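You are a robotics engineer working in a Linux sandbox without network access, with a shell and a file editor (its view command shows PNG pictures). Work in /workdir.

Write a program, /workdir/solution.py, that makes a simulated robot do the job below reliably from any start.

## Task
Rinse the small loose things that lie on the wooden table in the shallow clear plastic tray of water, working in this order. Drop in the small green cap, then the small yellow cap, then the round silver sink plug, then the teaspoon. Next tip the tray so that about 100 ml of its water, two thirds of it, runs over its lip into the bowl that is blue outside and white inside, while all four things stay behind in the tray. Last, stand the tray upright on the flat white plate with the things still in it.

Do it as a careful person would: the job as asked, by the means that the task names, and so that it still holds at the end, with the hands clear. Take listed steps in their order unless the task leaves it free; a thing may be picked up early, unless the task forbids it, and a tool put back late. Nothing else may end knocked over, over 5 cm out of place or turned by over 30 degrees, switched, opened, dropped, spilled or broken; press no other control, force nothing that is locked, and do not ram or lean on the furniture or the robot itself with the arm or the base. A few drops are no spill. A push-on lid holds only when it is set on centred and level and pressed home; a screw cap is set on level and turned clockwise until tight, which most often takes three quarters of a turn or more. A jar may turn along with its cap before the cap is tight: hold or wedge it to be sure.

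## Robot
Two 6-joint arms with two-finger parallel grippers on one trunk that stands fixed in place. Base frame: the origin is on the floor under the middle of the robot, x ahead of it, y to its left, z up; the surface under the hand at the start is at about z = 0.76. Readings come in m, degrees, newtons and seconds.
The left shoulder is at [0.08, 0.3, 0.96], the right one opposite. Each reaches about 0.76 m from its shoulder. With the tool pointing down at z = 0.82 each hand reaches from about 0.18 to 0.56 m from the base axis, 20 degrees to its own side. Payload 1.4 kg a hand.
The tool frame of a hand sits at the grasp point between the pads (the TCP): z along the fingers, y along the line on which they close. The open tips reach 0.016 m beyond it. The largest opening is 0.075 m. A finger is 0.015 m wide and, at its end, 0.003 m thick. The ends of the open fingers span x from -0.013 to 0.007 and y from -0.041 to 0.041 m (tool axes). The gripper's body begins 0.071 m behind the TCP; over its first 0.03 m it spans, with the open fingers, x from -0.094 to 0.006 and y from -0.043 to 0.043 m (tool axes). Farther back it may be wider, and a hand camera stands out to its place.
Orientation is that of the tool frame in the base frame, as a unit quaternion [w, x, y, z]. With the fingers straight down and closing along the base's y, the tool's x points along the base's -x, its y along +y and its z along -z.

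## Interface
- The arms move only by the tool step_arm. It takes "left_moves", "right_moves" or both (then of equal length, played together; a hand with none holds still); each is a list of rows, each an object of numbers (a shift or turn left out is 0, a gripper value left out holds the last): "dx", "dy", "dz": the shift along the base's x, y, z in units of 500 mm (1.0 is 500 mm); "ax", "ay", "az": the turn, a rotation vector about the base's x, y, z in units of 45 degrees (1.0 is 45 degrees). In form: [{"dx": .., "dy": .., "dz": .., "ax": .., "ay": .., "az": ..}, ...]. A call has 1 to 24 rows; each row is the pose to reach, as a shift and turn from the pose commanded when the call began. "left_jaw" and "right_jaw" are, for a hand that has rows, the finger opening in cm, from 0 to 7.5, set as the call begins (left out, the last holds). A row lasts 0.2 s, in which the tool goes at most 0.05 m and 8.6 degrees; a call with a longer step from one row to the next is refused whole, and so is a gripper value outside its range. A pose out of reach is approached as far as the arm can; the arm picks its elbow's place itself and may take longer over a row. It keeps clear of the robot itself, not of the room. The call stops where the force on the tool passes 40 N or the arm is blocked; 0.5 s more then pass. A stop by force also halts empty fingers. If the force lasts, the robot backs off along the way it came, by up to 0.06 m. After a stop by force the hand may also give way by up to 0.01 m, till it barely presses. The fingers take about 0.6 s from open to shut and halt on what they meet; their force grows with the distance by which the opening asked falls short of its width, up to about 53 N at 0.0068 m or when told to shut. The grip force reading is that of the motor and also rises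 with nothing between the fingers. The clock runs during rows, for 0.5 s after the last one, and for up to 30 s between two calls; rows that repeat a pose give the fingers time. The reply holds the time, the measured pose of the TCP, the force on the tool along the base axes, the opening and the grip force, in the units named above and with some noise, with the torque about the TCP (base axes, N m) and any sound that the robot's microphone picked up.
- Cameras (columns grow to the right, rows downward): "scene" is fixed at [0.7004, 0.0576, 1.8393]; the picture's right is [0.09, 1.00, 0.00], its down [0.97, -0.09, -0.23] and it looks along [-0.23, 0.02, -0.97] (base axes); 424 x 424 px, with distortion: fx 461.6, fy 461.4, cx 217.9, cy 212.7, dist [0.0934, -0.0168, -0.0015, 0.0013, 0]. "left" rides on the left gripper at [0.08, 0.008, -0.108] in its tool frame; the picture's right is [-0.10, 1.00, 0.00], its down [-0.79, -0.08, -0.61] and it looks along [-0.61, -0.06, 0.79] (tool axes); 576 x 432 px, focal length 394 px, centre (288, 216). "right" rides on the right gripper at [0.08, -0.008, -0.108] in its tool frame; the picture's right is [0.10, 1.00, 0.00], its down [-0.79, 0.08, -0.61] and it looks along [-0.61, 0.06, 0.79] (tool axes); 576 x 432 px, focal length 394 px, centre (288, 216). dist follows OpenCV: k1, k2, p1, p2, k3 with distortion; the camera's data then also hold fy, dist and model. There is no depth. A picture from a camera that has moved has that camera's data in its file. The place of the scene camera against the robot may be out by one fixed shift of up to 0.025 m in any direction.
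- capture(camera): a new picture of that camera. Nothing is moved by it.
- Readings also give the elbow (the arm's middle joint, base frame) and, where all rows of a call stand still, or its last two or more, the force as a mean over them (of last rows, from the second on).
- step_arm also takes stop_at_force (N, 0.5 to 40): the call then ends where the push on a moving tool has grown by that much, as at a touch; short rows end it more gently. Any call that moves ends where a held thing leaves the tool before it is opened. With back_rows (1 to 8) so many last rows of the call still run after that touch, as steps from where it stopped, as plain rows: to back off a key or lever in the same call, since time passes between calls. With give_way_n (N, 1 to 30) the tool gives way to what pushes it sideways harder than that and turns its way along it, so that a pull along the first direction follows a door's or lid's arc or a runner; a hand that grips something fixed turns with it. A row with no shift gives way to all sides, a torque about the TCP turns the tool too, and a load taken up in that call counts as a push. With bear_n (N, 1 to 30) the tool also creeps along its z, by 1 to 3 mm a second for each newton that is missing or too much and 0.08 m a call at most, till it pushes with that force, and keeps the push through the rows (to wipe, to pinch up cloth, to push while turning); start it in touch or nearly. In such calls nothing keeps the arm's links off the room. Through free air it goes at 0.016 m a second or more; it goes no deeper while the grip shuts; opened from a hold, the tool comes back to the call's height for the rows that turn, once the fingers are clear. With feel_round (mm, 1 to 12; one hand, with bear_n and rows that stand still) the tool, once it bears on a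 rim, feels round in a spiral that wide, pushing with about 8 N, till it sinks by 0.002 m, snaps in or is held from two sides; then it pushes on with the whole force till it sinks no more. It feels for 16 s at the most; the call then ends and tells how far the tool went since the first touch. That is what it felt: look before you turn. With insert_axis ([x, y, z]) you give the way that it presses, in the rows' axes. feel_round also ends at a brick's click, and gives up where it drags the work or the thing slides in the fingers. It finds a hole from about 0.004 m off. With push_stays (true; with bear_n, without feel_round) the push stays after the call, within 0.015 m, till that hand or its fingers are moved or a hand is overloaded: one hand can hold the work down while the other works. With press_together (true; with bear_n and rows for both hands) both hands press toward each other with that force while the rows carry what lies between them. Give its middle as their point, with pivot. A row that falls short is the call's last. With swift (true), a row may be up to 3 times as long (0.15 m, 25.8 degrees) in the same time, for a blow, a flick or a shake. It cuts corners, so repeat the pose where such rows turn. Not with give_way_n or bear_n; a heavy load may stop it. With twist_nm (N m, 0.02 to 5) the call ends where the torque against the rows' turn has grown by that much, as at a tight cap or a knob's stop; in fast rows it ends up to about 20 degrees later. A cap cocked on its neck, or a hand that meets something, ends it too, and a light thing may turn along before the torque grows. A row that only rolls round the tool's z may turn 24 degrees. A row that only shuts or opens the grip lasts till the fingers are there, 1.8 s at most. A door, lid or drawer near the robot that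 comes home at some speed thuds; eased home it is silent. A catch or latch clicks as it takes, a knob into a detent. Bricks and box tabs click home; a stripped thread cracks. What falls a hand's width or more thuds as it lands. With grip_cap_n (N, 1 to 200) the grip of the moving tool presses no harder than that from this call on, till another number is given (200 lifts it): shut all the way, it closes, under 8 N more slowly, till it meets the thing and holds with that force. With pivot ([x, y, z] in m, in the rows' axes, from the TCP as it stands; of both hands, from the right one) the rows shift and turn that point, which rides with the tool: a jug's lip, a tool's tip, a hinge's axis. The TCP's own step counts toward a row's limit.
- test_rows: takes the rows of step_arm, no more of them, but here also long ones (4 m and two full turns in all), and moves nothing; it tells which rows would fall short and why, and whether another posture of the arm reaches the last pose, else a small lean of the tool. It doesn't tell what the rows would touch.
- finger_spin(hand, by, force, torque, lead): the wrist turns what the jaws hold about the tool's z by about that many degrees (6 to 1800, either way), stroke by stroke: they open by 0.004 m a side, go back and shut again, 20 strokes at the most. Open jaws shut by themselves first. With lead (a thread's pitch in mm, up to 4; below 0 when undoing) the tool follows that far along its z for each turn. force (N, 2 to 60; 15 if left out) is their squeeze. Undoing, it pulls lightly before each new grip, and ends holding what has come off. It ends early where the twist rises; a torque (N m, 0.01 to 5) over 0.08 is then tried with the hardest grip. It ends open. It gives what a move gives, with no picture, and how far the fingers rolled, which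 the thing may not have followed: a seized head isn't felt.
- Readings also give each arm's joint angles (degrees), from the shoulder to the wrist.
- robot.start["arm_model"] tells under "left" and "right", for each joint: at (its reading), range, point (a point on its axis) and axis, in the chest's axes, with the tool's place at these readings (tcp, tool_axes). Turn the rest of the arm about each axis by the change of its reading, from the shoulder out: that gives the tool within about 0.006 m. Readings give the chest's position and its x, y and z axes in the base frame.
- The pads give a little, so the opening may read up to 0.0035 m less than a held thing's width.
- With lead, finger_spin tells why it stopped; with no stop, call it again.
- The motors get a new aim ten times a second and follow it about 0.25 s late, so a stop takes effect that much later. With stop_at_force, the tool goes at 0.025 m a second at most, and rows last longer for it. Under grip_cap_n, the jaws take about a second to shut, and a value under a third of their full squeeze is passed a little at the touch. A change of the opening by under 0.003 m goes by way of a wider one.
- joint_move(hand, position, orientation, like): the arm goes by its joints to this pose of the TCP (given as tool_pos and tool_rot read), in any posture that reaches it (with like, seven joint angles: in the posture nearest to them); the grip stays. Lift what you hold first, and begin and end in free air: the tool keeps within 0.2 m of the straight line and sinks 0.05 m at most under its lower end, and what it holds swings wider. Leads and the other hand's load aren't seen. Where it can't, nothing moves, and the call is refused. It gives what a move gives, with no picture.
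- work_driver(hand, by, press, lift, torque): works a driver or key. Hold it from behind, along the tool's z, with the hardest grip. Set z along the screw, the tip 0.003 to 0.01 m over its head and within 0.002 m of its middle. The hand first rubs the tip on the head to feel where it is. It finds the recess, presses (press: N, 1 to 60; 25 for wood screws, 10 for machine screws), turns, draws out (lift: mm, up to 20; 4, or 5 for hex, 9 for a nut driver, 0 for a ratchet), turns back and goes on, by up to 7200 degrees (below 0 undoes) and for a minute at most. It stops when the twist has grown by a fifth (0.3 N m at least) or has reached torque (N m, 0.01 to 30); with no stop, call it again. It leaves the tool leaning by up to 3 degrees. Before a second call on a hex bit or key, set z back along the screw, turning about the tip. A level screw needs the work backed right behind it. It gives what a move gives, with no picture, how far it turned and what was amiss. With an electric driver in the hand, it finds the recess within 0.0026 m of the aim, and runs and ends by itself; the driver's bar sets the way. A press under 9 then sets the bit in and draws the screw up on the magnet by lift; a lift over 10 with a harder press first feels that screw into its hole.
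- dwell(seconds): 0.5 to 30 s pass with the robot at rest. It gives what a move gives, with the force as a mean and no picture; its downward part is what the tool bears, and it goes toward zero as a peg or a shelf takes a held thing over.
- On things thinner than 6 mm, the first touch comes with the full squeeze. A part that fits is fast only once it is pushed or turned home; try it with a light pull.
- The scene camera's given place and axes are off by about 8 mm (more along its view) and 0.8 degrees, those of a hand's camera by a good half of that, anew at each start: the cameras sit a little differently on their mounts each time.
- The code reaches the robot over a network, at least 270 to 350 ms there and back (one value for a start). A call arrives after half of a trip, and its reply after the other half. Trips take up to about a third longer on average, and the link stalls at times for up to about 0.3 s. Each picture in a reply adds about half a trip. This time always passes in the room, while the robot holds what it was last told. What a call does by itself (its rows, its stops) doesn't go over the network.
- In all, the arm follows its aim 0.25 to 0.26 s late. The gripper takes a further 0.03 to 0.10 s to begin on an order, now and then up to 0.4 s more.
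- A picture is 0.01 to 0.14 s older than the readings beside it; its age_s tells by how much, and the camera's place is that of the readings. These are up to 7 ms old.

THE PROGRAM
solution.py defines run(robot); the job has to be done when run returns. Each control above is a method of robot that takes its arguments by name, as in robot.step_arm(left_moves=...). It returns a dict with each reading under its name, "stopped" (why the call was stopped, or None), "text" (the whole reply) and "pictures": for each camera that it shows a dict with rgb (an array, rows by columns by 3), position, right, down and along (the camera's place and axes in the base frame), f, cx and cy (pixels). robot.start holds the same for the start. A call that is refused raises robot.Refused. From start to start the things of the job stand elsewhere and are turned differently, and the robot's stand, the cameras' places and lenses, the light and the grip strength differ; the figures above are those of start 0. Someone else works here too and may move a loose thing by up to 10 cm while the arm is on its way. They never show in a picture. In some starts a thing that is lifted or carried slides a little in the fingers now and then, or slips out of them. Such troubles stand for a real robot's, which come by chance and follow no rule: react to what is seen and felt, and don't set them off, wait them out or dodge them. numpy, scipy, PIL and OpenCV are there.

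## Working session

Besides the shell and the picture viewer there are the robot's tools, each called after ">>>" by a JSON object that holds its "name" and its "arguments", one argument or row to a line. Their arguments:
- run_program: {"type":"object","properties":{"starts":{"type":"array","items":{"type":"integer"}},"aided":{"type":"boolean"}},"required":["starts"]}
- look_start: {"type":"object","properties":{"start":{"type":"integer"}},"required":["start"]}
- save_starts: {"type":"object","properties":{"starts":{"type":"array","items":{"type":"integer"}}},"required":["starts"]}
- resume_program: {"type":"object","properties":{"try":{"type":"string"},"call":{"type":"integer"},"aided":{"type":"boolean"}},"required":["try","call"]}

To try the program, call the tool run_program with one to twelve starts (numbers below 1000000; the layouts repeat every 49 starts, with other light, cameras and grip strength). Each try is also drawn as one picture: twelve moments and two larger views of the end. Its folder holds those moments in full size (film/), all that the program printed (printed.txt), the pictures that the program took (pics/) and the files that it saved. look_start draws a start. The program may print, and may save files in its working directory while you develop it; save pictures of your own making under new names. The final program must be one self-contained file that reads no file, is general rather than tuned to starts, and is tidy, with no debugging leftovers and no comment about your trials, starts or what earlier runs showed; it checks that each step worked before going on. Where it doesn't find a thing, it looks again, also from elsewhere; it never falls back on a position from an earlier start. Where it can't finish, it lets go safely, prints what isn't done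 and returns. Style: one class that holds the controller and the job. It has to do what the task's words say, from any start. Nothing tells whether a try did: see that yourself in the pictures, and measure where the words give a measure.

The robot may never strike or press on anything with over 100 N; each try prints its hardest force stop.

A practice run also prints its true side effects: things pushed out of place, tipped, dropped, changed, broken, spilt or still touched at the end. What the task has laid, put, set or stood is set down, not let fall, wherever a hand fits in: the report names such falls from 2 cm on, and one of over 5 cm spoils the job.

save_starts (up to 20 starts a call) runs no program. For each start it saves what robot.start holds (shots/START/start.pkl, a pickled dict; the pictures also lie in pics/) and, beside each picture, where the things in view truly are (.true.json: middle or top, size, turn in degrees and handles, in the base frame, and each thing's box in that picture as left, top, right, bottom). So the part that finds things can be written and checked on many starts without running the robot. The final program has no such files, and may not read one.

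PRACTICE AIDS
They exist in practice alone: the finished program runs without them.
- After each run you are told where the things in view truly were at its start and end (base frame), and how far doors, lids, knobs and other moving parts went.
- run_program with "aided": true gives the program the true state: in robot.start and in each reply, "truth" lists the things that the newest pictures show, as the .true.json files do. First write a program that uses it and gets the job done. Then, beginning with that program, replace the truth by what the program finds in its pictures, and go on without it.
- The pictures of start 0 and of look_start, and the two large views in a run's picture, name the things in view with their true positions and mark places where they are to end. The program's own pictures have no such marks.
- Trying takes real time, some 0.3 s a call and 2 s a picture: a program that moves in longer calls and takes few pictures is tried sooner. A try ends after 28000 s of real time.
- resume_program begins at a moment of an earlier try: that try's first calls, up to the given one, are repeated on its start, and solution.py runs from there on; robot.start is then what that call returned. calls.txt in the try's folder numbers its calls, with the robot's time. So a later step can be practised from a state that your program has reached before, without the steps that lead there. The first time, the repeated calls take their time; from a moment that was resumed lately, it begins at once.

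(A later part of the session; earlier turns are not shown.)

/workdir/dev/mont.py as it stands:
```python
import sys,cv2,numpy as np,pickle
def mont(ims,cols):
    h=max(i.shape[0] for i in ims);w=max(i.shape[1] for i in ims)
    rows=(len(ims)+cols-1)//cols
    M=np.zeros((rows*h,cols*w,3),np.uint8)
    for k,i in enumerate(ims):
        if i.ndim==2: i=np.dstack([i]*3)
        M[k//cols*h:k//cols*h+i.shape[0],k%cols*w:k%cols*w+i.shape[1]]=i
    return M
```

```bash
cd /workdir && cat dev/logwrap.py dev/brief.py dev/show.py; ls runs | tail -20
```

```text
import pickle, time, traceback
TN = {GREEN: 'green', YELLOW: 'yellow', PLUG: 'plug', SPOON: 'teaspoon', TRAY: 'food box', BOWL: 'cereal bowl', PLATE: 'side plate'}
np.set_printoptions(linewidth=200, suppress=True, precision=1)
class Spy:
    def __init__(s, robot):
        s.r = robot; s.start = robot.start; s.Refused = robot.Refused; s.truth = {}; s.n = 0; s.note(robot.start); s.pic = None
    def note(s, rep):
        s.fresh = set()
        for x in rep.get('truth') or []:
            if 'centre' in x and 'size' in x:
                n = x['name']
                if n == 'lid': n = 'green' if max(x['size']) < 0.03 else 'yellow'
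                s.truth[n] = x; s.fresh.add(n)
        return rep
    def step_arm(s, **k): s.n += 1; return s.r.step_arm(**k)
    def dwell(s, **k): s.n += 1; return s.r.dwell(**k)
    def capture(s, camera):
        s.n += 1; rep = s.note(s.r.capture(camera=camera)); s.pic = rep['pictures'][camera]; return rep
class Logged(Rinser):
    def __init__(s, robot):
        s.out = open('out.txt', 'w', buffering=1); s.snaps = []; s.t0 = time.time(); s.sends = []
        Rinser.__init__(s, Spy(robot))
    def say(s, *a): print('%3d %5.1f' % (s.robot.n, s.reading['t']), *a, file=s.out)
    def capture(s, camera):
        snap = pickle.dumps({k: v for k, v in s.__dict__.items() if k not in ('robot', 'out', 'snaps', 'sends', 'reading')})
        v = Rinser.capture(s, camera); p = dict(s.robot.pic); p['rgb'] = cv2.imencode('.png', np.asarray(p['rgb'], np.uint8))[1]
        s.snaps.append(dict(n=s.robot.n, camera=camera, me=snap, reading={k: x for k, x in s.reading.items() if k != 'pictures'}, pic=p, truth=dict(s.robot.truth), fresh=s.robot.fresh,
                            stack=[f.name for f in traceback.extract_stack()]))
        return v
    def err(s, n):
        if TN[n] not in s.robot.truth or n not in s.place: return ''
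        x = s.robot.truth[TN[n]]; P = s.pose(n)
        return '%s%s' % ((moved(P, np.array([[0, 0, HEIGHT[n] / 2]]))[0] - x['centre']) * 1000, ' y%.0f' % ((yaw_of(P) - x['yaw'] + 90) % 180 - 90) if n in (TRAY, SPOON) else '')
    def inside(s):
        T = s.robot.truth
        if 'food box' not in T: return
        B = frame(T['food box']['centre']) @ turn(z=T['food box']['yaw']) @ shift(z=-0.03)
        if TRAY in s.place and s.pose(TRAY)[:3, 0] @ B[:3, 0] < 0: B = B @ turn(z=180)
        s.say('   tray', T['food box']['centre'], 'yaw', T['food box']['yaw'], 'tilt', T['food box']['tilt'], '|', *['%s%s t%d%s' % (n[:2], (inv(B) @ [*T[n]['centre'], 1])[:3].round(3) * 1000, T[n]['tilt'], ' y%d' % ((T[n]['yaw'] - yaw_of(B) + 90) % 360 - 90) if n == 'teaspoon' else '') for n in ('green', 'yellow', 'plug', 'teaspoon') if n in T and norm(np.subtract(T[n]['centre'], T['food box']['centre'])) < 0.11])
    def look(s, camera, wanted=()):
        m = Rinser.look(s, camera, wanted)
        s.say('look', camera, ' '.join(n[:3] + ('%d' % min(99, v * 100) if v else 'XX' if v == 0 else '--') for n, v in m.matches.items()))
        if camera == 'scene' and s.in_tray: s.inside()
        return m
    def search(s, view, name):
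        sc, p = Rinser.search(s, view, name); s.say('  search', name, '%.2f' % sc, None if p is None else (p[:2, 3] * 1000)); return sc, p
    def send(s, hand, poses, jaw=None, **k):
        try:
            t = Rinser.send(s, hand, poses, jaw, **k)
            x = [l for l in s.reading['text'].split('\n') if not l.startswith(('left_', 'right_', 'chest', 't:'))]
            if t or x: s.say('SEND', t, [l[:80] for l in x if l != t][:2])
            return t
        except Exception as e: s.say('SEND', repr(e)); raise
        finally: s.sends.append((s.robot.n, hand, poses, s.read_pose(hand), dict(s.holder), {k: x for k, x in s.reading.items() if k.startswith(hand)}))
    def set_jaw(s, hand, jaw, *a, **k):
        Rinser.set_jaw(s, hand, jaw, *a, **k)
        if not jaw: s.say('shut', s.opening(hand), s.reading[hand + '_grasp_force'])
    def settle(s, hand, goal, *a):
        e0 = (s.hand_pose(hand) - goal)[:3, 3] * 1000; n = s.robot.n
        r = Rinser.settle(s, hand, goal, *a); s.say('settle', hand[0], e0, '->', s.robot.n - n, (s.hand_pose(hand) - goal)[:3, 3] * 1000, rotation_of(s.hand_pose(hand) @ inv(goal))); return r
    def still_there(s, name, *c):
        e0 = s.err(name); r = Rinser.still_there(s, name, *c); s.say('still', name, r, e0, '->', s.err(name), *['held ' + s.err(n) + ' tilt %s' % s.robot.truth.get(TN[n], {}).get('tilt') for n in s.holder]); return r
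    def change_in(s, *a):
        r = Rinser.change_in(s, *a); s.say('change', a[1:], '%.3f' % r); return r
    def water_in_bowl(s, v):
        r = Rinser.water_in_bowl(s, v); s.say('NOTE water %.0f' % r); return r
    def best_grip(s, name, legs):
        r = Rinser.best_grip(s, name, legs); s.say('GRIP', name, r[0], 'q', s.joints_for(r[0], r[2]).round(), 'real %d' % (time.time() - s.t0)); return r
    def persist(s, step, *a):
        def wrapped(*a):
            try: return step(*a)
            except Exception as e: s.say('HITCH', repr(e)); raise
        return Rinser.persist(s, wrapped, *a)
    def release(s, name, by):
        hand = s.holder[name]; s.last_hold = hand, s.hand_pose(hand), s.in_hand(name)
        if EXTRA and name in (SPOON,): s.capture(hand); s.inside()
        Rinser.release(s, name, by)
        if EXTRA and name in (SPOON, TRAY): s.capture(hand); s.inside()
    def follow(s, hand, poses, speed=1.0, *a, **k):
        Rinser.follow(s, hand, poses, speed, *a, **k)
        if TRAY in s.holder and s.pose(TRAY)[2, 0] < -0.3:
            if EXTRA: s.capture('scene'); s.inside()
            s.say('pitch %.1f roll %.1f' % tuple(np.degrees(np.arcsin(-s.pose(TRAY)[2, :2]))), 'lip', (s.pose(TRAY) @ shift(0.081, 0, 0.06) - s.pose(BOWL))[:3, 3] * 1000, 'open', s.opening(hand), 'real %d' % (time.time() - s.t0))
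            if EXTRA and s.pose(TRAY)[2, 0] < -0.78: s.capture(hand)
    def dump(s):
        hand, pose, in_hand = s.last_hold; old = s.taken_at @ in_hand
        s.travel(hand, pose, 0.03); s.follow(hand, HOVER @ pose, 0.5, exact=True); s.settle(hand, pose)
        s.set_jaw(hand, 0.012); s.set_jaw(hand, 0, 5, grip_cap_n=200); s.put(TRAY, in_hand, NUDGED, hand); s.load = 0.65
        s.follow(hand, shift(z=0.015) @ pose, 0.2)
        at = frame((old[0, 3] - 0.02, old[1, 3] - 0.03, TABLE)) @ turn(z=np.arange(0, 360, 10))
        p = s.best_way(TRAY, (at[:, None] @ tipped(np.array([0, 45, 95])), np.zeros(36))) @ inv(tipped(0))
        s.travel(hand, p @ tipped(0) @ inv(in_hand))
        Rinser.follow(s, hand, p @ tipped(np.linspace(10, 97, 9)) @ inv(in_hand), 0.8); s.robot.dwell(seconds=2); s.capture(hand); s.inside()
EXTRA, DUMP = True, True
def run(robot):
    r = Logged(robot)
    try:
        r.run(); r.capture('scene'); r.inside(); r.say('END real %d' % (time.time() - r.t0))
        if DUMP and r.poured: r.dump()
    except Exception:
        r.say(traceback.format_exc()); raise
    finally:
        pickle.dump((r.snaps, r.sends), open('snaps.pkl', 'wb'))
import sys,glob,re
for d in sorted(glob.glob('/workdir/runs/%s*'%sys.argv[1]),key=lambda d:int(d.split('start')[1])):
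    L=open(d+'/out.txt').read().split('\n'); print('==',d.split('/')[-1]); last=None
    for i,l in enumerate(L):
        if re.search('HITCH|SEND|False|END|Error|NOTE',l) or ('search' in l and i>8): print(l[:170])
        elif '   tray [' in l and 'te[' in l and len(sys.argv)>2:
            k=l.split('tilt')[1]
            if k!=last and not re.search(r'te\[[^]]* (\d\d\d|[6-9]\d)\.\]',l): print(l[:10],'tilt',re.sub(r'\.| (?= )','',k))
            last=k
        elif 'pitch 5' in l: print(l)
import sys,glob,os; sys.path.insert(0,'/workdir/dev')
from mont import *
# show.py run cols scale pattern...
run=glob.glob('/workdir/runs/%s*'%sys.argv[1])[0]; cols=int(sys.argv[2]); sc=float(sys.argv[3]); ims=[]
for pat in sys.argv[4:]:
    fs=sorted(glob.glob(f'{run}/pics/{pat}.png')) or sorted(glob.glob(f'{run}/{pat}.png')) or sorted(glob.glob(f'{run}/{pat}.jpg'))
    for f in fs:
        im=cv2.imread(f)
        if im.shape[:2]==(432,576): im=im[::-1,::-1]
        im=cv2.resize(im,None,fx=sc,fy=sc,interpolation=cv2.INTER_AREA if sc<1 else cv2.INTER_CUBIC)
        cv2.putText(im,os.path.basename(f)[:-4],(5,15),0,0.5,(0,255,255),1); ims.append(im)
cv2.imwrite('/workdir/dev/m.png',mont(ims,cols)); print(len(ims))
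003_start0
004_start0
004_start17
004_start30
004_start6
005_start6
006_start6
007_start6
008_start6
009_start6
010_start6
013_start0
013_start14
013_start24
013_start3
013_start8
013_start9
```

>>> {"name": "run_program", "arguments": {
  "starts": [2,10,18,39,26,31,19,38,50,53,54,56],
  "aided": true
}}

```text
start 2: the program ran to its end; ended at 288 s after 135 calls; force stops 0; side effects: none; picture: runs/014_start2/film.png
truly, at the start (base frame, m): lid middle [0.67, -0.11, 0.765], turned -180.0 degrees; food box top [0.533, 0.027, 0.764], turned 10.0 degrees; lid middle [0.57, -0.11, 0.766], turned -180.0 degrees; plug middle [0.506, -0.214, 0.773], turned -62.0 degrees; teaspoon middle [0.669, -0.274, 0.767], turned -35.0 degrees; food box middle [0.533, 0.027, 0.79], turned 10.0 degrees; cereal bowl middle [0.557, 0.224, 0.794], turned -16.0 degrees; side plate middle [0.78, 0.23, 0.77], turned -180.0 degrees; rice cake pack middle [0.8, -0.2, 0.784], turned -175.0 degrees
truly, at the end (base frame, m): lid middle [0.823, 0.25, 0.78], turned -163.0 degrees; food box top [0.78, 0.231, 0.772], turned 29.0 degrees; lid middle [0.74, 0.207, 0.777], turned -169.0 degrees; plug middle [0.78, 0.231, 0.791], turned -53.0 degrees; teaspoon middle [0.773, 0.244, 0.792], turned 28.0 degrees; food box middle [0.779, 0.231, 0.799], turned 29.0 degrees; cereal bowl middle [0.557, 0.224, 0.794], turned -16.0 degrees; side plate middle [0.779, 0.23, 0.77], turned 180.0 degrees
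truly, parts that move: film tail turns from 0 (shut) to -110 (open) degrees: -0 at the start, -0 to -0 on the way, -0 at the end
Done: the tray stands on the plate, and the bowl shows about 100 ml.

start 10: the program ran to its end; ended at 298 s after 140 calls; force stops 0; side effects: spilled 5 ml or g; something was spilt; picture: runs/014_start10/film.png
truly, at the start (base frame, m): lid middle [0.67, -0.11, 0.765], turned -180.0 degrees; food box top [0.552, 0.081, 0.764], turned 171.0 degrees; lid middle [0.57, -0.11, 0.766], turned -180.0 degrees; plug middle [0.516, -0.212, 0.773], turned -50.0 degrees; teaspoon middle [0.674, -0.293, 0.767], turned -97.0 degrees; food box middle [0.552, 0.081, 0.79], turned 171.0 degrees; cereal bowl middle [0.578, 0.276, 0.794], turned -102.0 degrees; side plate middle [0.78, 0.23, 0.77], turned -180.0 degrees; rice cake pack middle [0.8, -0.2, 0.784], turned -175.0 degrees
truly, at the end (base frame, m): lid middle [0.792, 0.217, 0.778], turned -14.0 degrees; food box top [0.767, 0.229, 0.774], turned -161.0 degrees; lid middle [0.792, 0.22, 0.787], turned -36.0 degrees; plug middle [0.77, 0.227, 0.806], turned 15.0 degrees; teaspoon middle [0.764, 0.242, 0.784], turned 16.0 degrees; food box middle [0.769, 0.229, 0.801], turned -161.0 degrees; cereal bowl middle [0.578, 0.276, 0.794], turned -102.0 degrees; side plate middle [0.78, 0.23, 0.77], turned -180.0 degrees
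truly, parts that move: film tail turns from 0 (shut) to -110 (open) degrees: -0 at the start, -0 to -0 on the way, -0 at the end
Done: the tray stands on the plate, and the bowl shows about 106 ml.

start 18: the program ran to its end; ended at 313 s after 155 calls; force stops 0; side effects: none; picture: runs/014_start18/film.png
truly, at the start (base frame, m): lid middle [0.67, -0.11, 0.765], turned -180.0 degrees; food box top [0.537, 0.005, 0.764], turned 2.0 degrees; lid middle [0.57, -0.11, 0.766], turned -180.0 degrees; plug middle [0.519, -0.28, 0.773], turned 147.0 degrees; teaspoon middle [0.667, -0.229, 0.767], turned -124.0 degrees; food box middle [0.537, 0.005, 0.79], turned 2.0 degrees; cereal bowl middle [0.584, 0.231, 0.794], turned 83.0 degrees; side plate middle [0.78, 0.23, 0.77], turned -180.0 degrees; rice cake pack middle [0.8, -0.2, 0.784], turned -175.0 degrees
truly, at the end (base frame, m): lid middle [0.825, 0.263, 0.779], turned -171.0 degrees; food box top [0.781, 0.23, 0.772], turned 29.0 degrees; lid middle [0.761, 0.237, 0.785], turned 29.0 degrees; teaspoon middle [0.786, 0.22, 0.782], turned -152.0 degrees; food box middle [0.78, 0.23, 0.798], turned 29.0 degrees; cereal bowl middle [0.584, 0.231, 0.794], turned 83.0 degrees; side plate middle [0.78, 0.23, 0.77], turned 180.0 degrees
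truly, parts that move: film tail turns from 0 (shut) to -110 (open) degrees: -0 at the start, -0 to -0 on the way, -0 at the end
Done: the tray stands on the plate, and the bowl shows about 104 ml.

start 39: the program ran to its end; ended at 335 s after 153 calls; force stops 0; side effects: none; picture: runs/014_start39/film.png
truly, at the start (base frame, m): lid middle [0.62, -0.16, 0.765], turned -180.0 degrees; food box top [0.565, -0.041, 0.764], turned -161.0 degrees; lid middle [0.52, -0.16, 0.766], turned -180.0 degrees; plug middle [0.559, -0.341, 0.773], turned 34.0 degrees; teaspoon middle [0.595, -0.227, 0.767], turned -18.0 degrees; food box middle [0.565, -0.041, 0.79], turned -161.0 degrees; cereal bowl middle [0.503, 0.139, 0.794], turned 162.0 degrees; side plate middle [0.73, 0.18, 0.77], turned -180.0 degrees; rice cake pack middle [0.75, -0.25, 0.784], turned -175.0 degrees; film tail middle [0.74, -0.138, 0.771], turned to -0.0 degrees (shut 0.0, open -110.0); cucumber middle [0.72, 0.505, 0.783], turned -88.0 degrees
truly, at the end (base frame, m): lid middle [0.688, 0.16, 0.78], turned 177.0 degrees; food box top [0.724, 0.175, 0.773], turned -160.0 degrees; lid middle [0.774, 0.195, 0.777], turned 124.0 degrees; plug middle [0.729, 0.178, 0.792], turned 20.0 degrees; teaspoon middle [0.721, 0.19, 0.793], turned 19.0 degrees; food box middle [0.725, 0.176, 0.8], turned -160.0 degrees; cereal bowl middle [0.503, 0.139, 0.794], turned 162.0 degrees; side plate middle [0.73, 0.18, 0.77], turned 180.0 degrees
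truly, parts that move: film tail turns from 0 (shut) to -110 (open) degrees: -0 at the start, -0 to -0 on the way, -0 at the end
Done: the tray stands on the plate, and the bowl shows about 102 ml.

start 26: the program ran to its end; ended at 100 s after 53 calls; force stops 12, the hardest at 40 N; side effects: milk/cap is still touched; picture: runs/014_start26/film.png
truly, at the start (base frame, m): lid middle [0.62, -0.06, 0.765], turned -180.0 degrees; food box top [0.614, 0.033, 0.764], turned -176.0 degrees; lid middle [0.52, -0.06, 0.766], turned -180.0 degrees; plug middle [0.523, -0.155, 0.773], turned -62.0 degrees; teaspoon middle [0.616, -0.249, 0.767], turned -99.0 degrees; food box middle [0.614, 0.033, 0.79], turned -176.0 degrees; cereal bowl middle [0.499, 0.226, 0.794], turned 79.0 degrees; side plate middle [0.73, 0.28, 0.77], turned -180.0 degrees; rice cake pack middle [0.75, -0.15, 0.784], turned -175.0 degrees; carrot middle [0.77, -0.42, 0.778], turned -80.0 degrees; ginger root middle [0.76, 0.1, 0.774], turned -110.0 degrees; film tail middle [0.74, -0.038, 0.771], turned to -0.0 degrees (shut 0.0, open -110.0)
truly, at the end (base frame, m): lid middle [0.536, -0.083, 0.823], turned -171.0 degrees; food box top [0.614, 0.033, 0.764], turned -176.0 degrees; lid middle [0.52, -0.06, 0.766], turned -180.0 degrees; plug middle [0.523, -0.155, 0.773], turned -62.0 degrees; teaspoon middle [0.616, -0.249, 0.767], turned -99.0 degrees; food box middle [0.614, 0.033, 0.79], turned -176.0 degrees; cereal bowl middle [0.499, 0.226, 0.794], turned 79.0 degrees; side plate middle [0.73, 0.28, 0.77], turned -180.0 degrees; film tail middle [0.74, -0.038, 0.771], turned to -0.0 degrees (shut 0.0, open -110.0); rice cake pack middle [0.75, -0.15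, 0.784], turned -175.0 degrees; ginger root middle [0.76, 0.1, 0.774], turned -110.0 degrees; tomato middle [0.934, 0.039, 0.785], turned 17.0 degrees; onion middle [0.948, -0.211, 0.799], turned -110.0 degrees; carrot middle [0.77, -0.42, 0.778], turned -80.0 degrees; onion middle [0.911, -0.314, 0.799], turned -70.0 degrees; tomato middle [0.922, 0.116, 0.786], turned -34.0 degrees
truly, parts that move: film tail turns from 0 (shut) to -110 (open) degrees: -0 at the start, -0 to -0 on the way, -0 at the end
Stopped: stopped in row 4 (right hand): the force on the tool passed its limit at 40 N (the readings are from after the stop); the commanded pose is now the measured one. Not done: drop the green cap into the tray; drop the yellow cap into the tray; drop the plug into the tray; drop the teaspoon into the tray; pour into the bowl; stand the tray on the plate; confirm the result.

start 31: the program ran to its end; ended at 288 s after 135 calls; force stops 0; side effects: none; picture: runs/014_start31/film.png
truly, at the start (base frame, m): lid middle [0.62, -0.16, 0.765], turned -180.0 degrees; food box top [0.572, -0.036, 0.764], turned -173.0 degrees; lid middle [0.52, -0.16, 0.766], turned -180.0 degrees; plug middle [0.458, -0.313, 0.773], turned 68.0 degrees; teaspoon middle [0.609, -0.355, 0.767], turned 102.0 degrees; food box middle [0.572, -0.036, 0.79], turned -173.0 degrees; cereal bowl middle [0.479, 0.291, 0.794], turned 94.0 degrees; side plate middle [0.733, 0.174, 0.77], turned 3.0 degrees; rice cake pack middle [0.75, -0.25, 0.784], turned -175.0 degrees; film tail middle [0.74, -0.138, 0.771], turned to -0.0 degrees (shut 0.0, open -110.0); cucumber middle [0.72, 0.505, 0.783], turned -88.0 degrees
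truly, at the end (base frame, m): lid middle [0.738, 0.153, 0.781], turned -163.0 degrees; food box top [0.733, 0.173, 0.774], turned -149.0 degrees; lid middle [0.781, 0.198, 0.78], turned -161.0 degrees; plug middle [0.76, 0.193, 0.799], turned -149.0 degrees; teaspoon middle [0.727, 0.188, 0.791], turned -147.0 degrees; food box middle [0.732, 0.175, 0.8], turned -149.0 degrees; cereal bowl middle [0.479, 0.291, 0.794], turned 94.0 degrees; side plate middle [0.733, 0.174, 0.77], turned 3.0 degrees
truly, parts that move: film tail turns from 0 (shut) to -110 (open) degrees: -0 at the start, -0 to -0 on the way, -0 at the end
Done: the tray stands on the plate, and the bowl shows about 109 ml.

start 19: the program ran to its end; ended at 295 s after 137 calls; force stops 0; side effects: spilled 10 ml or g; something was spilt; picture: runs/014_start19/film.png
truly, at the start (base frame, m): lid middle [0.52, -0.06, 0.765], turned -180.0 degrees; food box top [0.544, 0.069, 0.764], turned 86.0 degrees; lid middle [0.42, -0.06, 0.766], turned -180.0 degrees; plug middle [0.377, -0.173, 0.773], turned 75.0 degrees; teaspoon middle [0.472, -0.245, 0.767], turned 80.0 degrees; food box middle [0.544, 0.069, 0.79], turned 86.0 degrees; cereal bowl middle [0.408, 0.254, 0.794], turned 93.0 degrees; side plate middle [0.63, 0.28, 0.77], turned -180.0 degrees; rice cake pack middle [0.65, -0.15, 0.784], turned -175.0 degrees; carrot middle [0.67, -0.42, 0.778], turned -80.0 degrees; ginger root middle [0.66, 0.1, 0.774], turned -110.0 degrees; film tail middle [0.64, -0.038, 0.771], turned to -0.0 degrees (shut 0.0, open -110.0); cucumber middle [0.62, 0.605, 0.783], turned -88.0 degrees; onion middle [0.811, -0.314, 0.799], turned -70.0 degrees; tomato middle [0.816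, 0.194, 0.785], turned -79.0 degrees
truly, at the end (base frame, m): food box top [0.638, 0.274, 0.774], turned 150.0 degrees; lid middle [0.662, 0.261, 0.781], turned -36.0 degrees; plug middle [0.67, 0.257, 0.802], turned 108.0 degrees; teaspoon middle [0.665, 0.274, 0.81], turned 142.0 degrees; food box middle [0.637, 0.275, 0.8], turned 150.0 degrees; cereal bowl middle [0.405, 0.257, 0.794], turned 96.0 degrees; side plate middle [0.63, 0.28, 0.77], turned 180.0 degrees
truly, parts that move: film tail turns from 0 (shut) to -110 (open) degrees: -0 at the start, -0 to -0 on the way, -0 at the end
Done: the tray stands on the plate, and the bowl shows about 101 ml.

start 38: the program ran to its end; ended at 282 s after 131 calls; force stops 0; side effects: none; picture: runs/014_start38/film.png
truly, at the start (base frame, m): lid middle [0.62, -0.06, 0.765], turned -180.0 degrees; food box top [0.511, 0.155, 0.764], turned -18.0 degrees; lid middle [0.52, -0.06, 0.766], turned -180.0 degrees; plug middle [0.614, -0.141, 0.773], turned 179.0 degrees; teaspoon middle [0.611, -0.283, 0.767], turned -140.0 degrees; food box middle [0.511, 0.155, 0.79], turned -18.0 degrees; cereal bowl middle [0.526, 0.404, 0.794], turned 76.0 degrees; side plate middle [0.73, 0.28, 0.77], turned -180.0 degrees; rice cake pack middle [0.75, -0.15, 0.784], turned -175.0 degrees; carrot middle [0.77, -0.42, 0.778], turned -80.0 degrees; ginger root middle [0.76, 0.1, 0.774], turned -110.0 degrees; film tail middle [0.74, -0.038, 0.771], turned to -0.0 degrees (shut 0.0, open -110.0)
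truly, at the end (base frame, m): food box top [0.731, 0.28, 0.772], turned -30.0 degrees; lid middle [0.774, 0.25, 0.78], turned -168.0 degrees; plug middle [0.759, 0.263, 0.799], turned -146.0 degrees; teaspoon middle [0.738, 0.291, 0.789], turned 150.0 degrees; food box middle [0.73, 0.28, 0.798], turned -30.0 degrees; cereal bowl middle [0.526, 0.404, 0.794], turned 76.0 degrees; side plate middle [0.73, 0.28, 0.77], turned -180.0 degrees
truly, parts that move: film tail turns from 0 (shut) to -110 (open) degrees: -0 at the start, -0 to -0 on the way, -0 at the end
Done: the tray stands on the plate, and the bowl shows about 106 ml.

start 50: the program ran to its end; ended at 292 s after 134 calls; force stops 0; side effects: none; picture: runs/014_start50/film.png
truly, at the start (base frame, m): lid middle [0.62, -0.06, 0.765], turned -180.0 degrees; food box top [0.571, 0.05, 0.764], turned 161.0 degrees; lid middle [0.52, -0.06, 0.766], turned -180.0 degrees; plug middle [0.506, -0.212, 0.773], turned 104.0 degrees; teaspoon middle [0.59, -0.25, 0.767], turned 90.0 degrees; food box middle [0.571, 0.05, 0.79], turned 161.0 degrees; cereal bowl middle [0.496, 0.256, 0.794], turned -143.0 degrees; side plate middle [0.73, 0.28, 0.77], turned -180.0 degrees; rice cake pack middle [0.75, -0.15, 0.784], turned -175.0 degrees; carrot middle [0.77, -0.42, 0.778], turned -80.0 degrees; ginger root middle [0.76, 0.1, 0.774], turned -110.0 degrees; film tail middle [0.74, -0.038, 0.771], turned to -0.0 degrees (shut 0.0, open -110.0)
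truly, at the end (base frame, m): lid middle [0.775, 0.276, 0.777], turned -39.0 degrees; food box top [0.725, 0.279, 0.773], turned -162.0 degrees; lid middle [0.772, 0.305, 0.777], turned -153.0 degrees; plug middle [0.755, 0.288, 0.797], turned 140.0 degrees; teaspoon middle [0.722, 0.291, 0.791], turned -162.0 degrees; food box middle [0.726, 0.28, 0.799], turned -162.0 degrees; cereal bowl middle [0.496, 0.256, 0.794], turned -143.0 degrees; side plate middle [0.73, 0.28, 0.77], turned 180.0 degrees
truly, parts that move: film tail turns from 0 (shut) to -110 (open) degrees: -0 at the start, -0 to -0 on the way, -0 at the end
Done: the tray stands on the plate, and the bowl shows about 108 ml.

start 53: the program ran to its end; ended at 290 s after 136 calls; force stops 0; side effects: none; picture: runs/014_start53/film.png
truly, at the start (base frame, m): lid middle [0.62, -0.06, 0.765], turned -180.0 degrees; food box top [0.5, 0.109, 0.764], turned -107.0 degrees; lid middle [0.52, -0.06, 0.766], turned -180.0 degrees; plug middle [0.494, -0.28, 0.773], turned -141.0 degrees; teaspoon middle [0.641, -0.165, 0.767], turned -88.0 degrees; food box middle [0.5, 0.109, 0.79], turned -107.0 degrees; cereal bowl middle [0.48, 0.339, 0.794], turned 84.0 degrees; side plate middle [0.73, 0.28, 0.77], turned -180.0 degrees; rice cake pack middle [0.75, -0.15, 0.784], turned -175.0 degrees; carrot middle [0.77, -0.42, 0.778], turned -80.0 degrees; ginger root middle [0.76, 0.1, 0.774], turned -110.0 degrees; film tail middle [0.74, -0.038, 0.771], turned to -0.0 degrees (shut 0.0, open -110.0)
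truly, at the end (base frame, m): lid middle [0.767, 0.237, 0.78], turned -50.0 degrees; food box top [0.731, 0.279, 0.772], turned -40.0 degrees; lid middle [0.74, 0.248, 0.78], turned 12.0 degrees; plug middle [0.753, 0.265, 0.799], turned 51.0 degrees; teaspoon middle [0.741, 0.29, 0.788], turned -40.0 degrees; food box middle [0.731, 0.279, 0.799], turned -40.0 degrees; cereal bowl middle [0.48, 0.339, 0.794], turned 84.0 degrees; side plate middle [0.73, 0.28, 0.77], turned -180.0 degrees
truly, parts that move: film tail turns from 0 (shut) to -110 (open) degrees: -0 at the start, -0 to -0 on the way, -0 at the end
Done: the tray stands on the plate, and the bowl shows about 104 ml.

start 54: the program ran to its end; ended at 360 s after 167 calls; force stops 0; side effects: none; picture: runs/014_start54/film.png
truly, at the start (base frame, m): lid middle [0.62, -0.16, 0.765], turned -180.0 degrees; food box top [0.508, -0.024, 0.764], turned 99.0 degrees; lid middle [0.52, -0.16, 0.766], turned -180.0 degrees; plug middle [0.5, -0.31, 0.773], turned 28.0 degrees; teaspoon middle [0.647, -0.325, 0.767], turned 107.0 degrees; food box middle [0.508, -0.024, 0.79], turned 99.0 degrees; cereal bowl middle [0.525, 0.256, 0.794], turned -87.0 degrees; side plate middle [0.73, 0.18, 0.77], turned -180.0 degrees; rice cake pack middle [0.75, -0.25, 0.784], turned -175.0 degrees; film tail middle [0.74, -0.138, 0.771], turned to -0.0 degrees (shut 0.0, open -110.0); cucumber middle [0.72, 0.505, 0.783], turned -88.0 degrees
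truly, at the end (base frame, m): lid middle [0.759, 0.135, 0.776], turned -138.0 degrees; food box top [0.73, 0.182, 0.772], turned 131.0 degrees; lid middle [0.745, 0.164, 0.778], turned 131.0 degrees; plug middle [0.75, 0.157, 0.798], turned 86.0 degrees; teaspoon middle [0.789, 0.172, 0.83], turned -105.0 degrees; food box middle [0.73, 0.182, 0.799], turned 131.0 degrees; cereal bowl middle [0.525, 0.256, 0.794], turned -87.0 degrees; side plate middle [0.73, 0.18, 0.77], turned -180.0 degrees
truly, parts that move: film tail turns from 0 (shut) to -110 (open) degrees: -0 at the start, -4.2 to -0 on the way, -4.2 at the end
Done: the tray stands on the plate, and the bowl shows about 106 ml.

start 56: the program ran to its end; ended at 288 s after 131 calls; force stops 0; side effects: none; picture: runs/014_start56/film.png
truly, at the start (base frame, m): lid middle [0.62, -0.06, 0.765], turned -180.0 degrees; food box top [0.506, 0.072, 0.764], turned -78.0 degrees; lid middle [0.52, -0.06, 0.766], turned -180.0 degrees; plug middle [0.511, -0.276, 0.773], turned 136.0 degrees; teaspoon middle [0.669, -0.207, 0.767], turned -86.0 degrees; food box middle [0.506, 0.072, 0.79], turned -78.0 degrees; cereal bowl middle [0.532, 0.323, 0.794], turned 91.0 degrees; side plate middle [0.73, 0.28, 0.77], turned -180.0 degrees; rice cake pack middle [0.75, -0.15, 0.784], turned -175.0 degrees; carrot middle [0.77, -0.42, 0.778], turned -80.0 degrees; ginger root middle [0.76, 0.1, 0.774], turned -110.0 degrees; film tail middle [0.74, -0.038, 0.771], turned to -0.0 degrees (shut 0.0, open -110.0)
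truly, at the end (base frame, m): lid middle [0.757, 0.267, 0.779], turned -162.0 degrees; food box top [0.73, 0.28, 0.774], turned -31.0 degrees; lid middle [0.706, 0.292, 0.78], turned 169.0 degrees; plug middle [0.733, 0.277, 0.8], turned 157.0 degrees; teaspoon middle [0.736, 0.286, 0.798], turned -42.0 degrees; food box middle [0.73, 0.28, 0.8], turned -31.0 degrees; cereal bowl middle [0.532, 0.323, 0.794], turned 91.0 degrees; side plate middle [0.73, 0.28, 0.77], turned 180.0 degrees
truly, parts that move: film tail turns from 0 (shut) to -110 (open) degrees: -0 at the start, -0 to -0 on the way, -0 at the end
Done: the tray stands on the plate, and the bowl shows about 100 ml.
```

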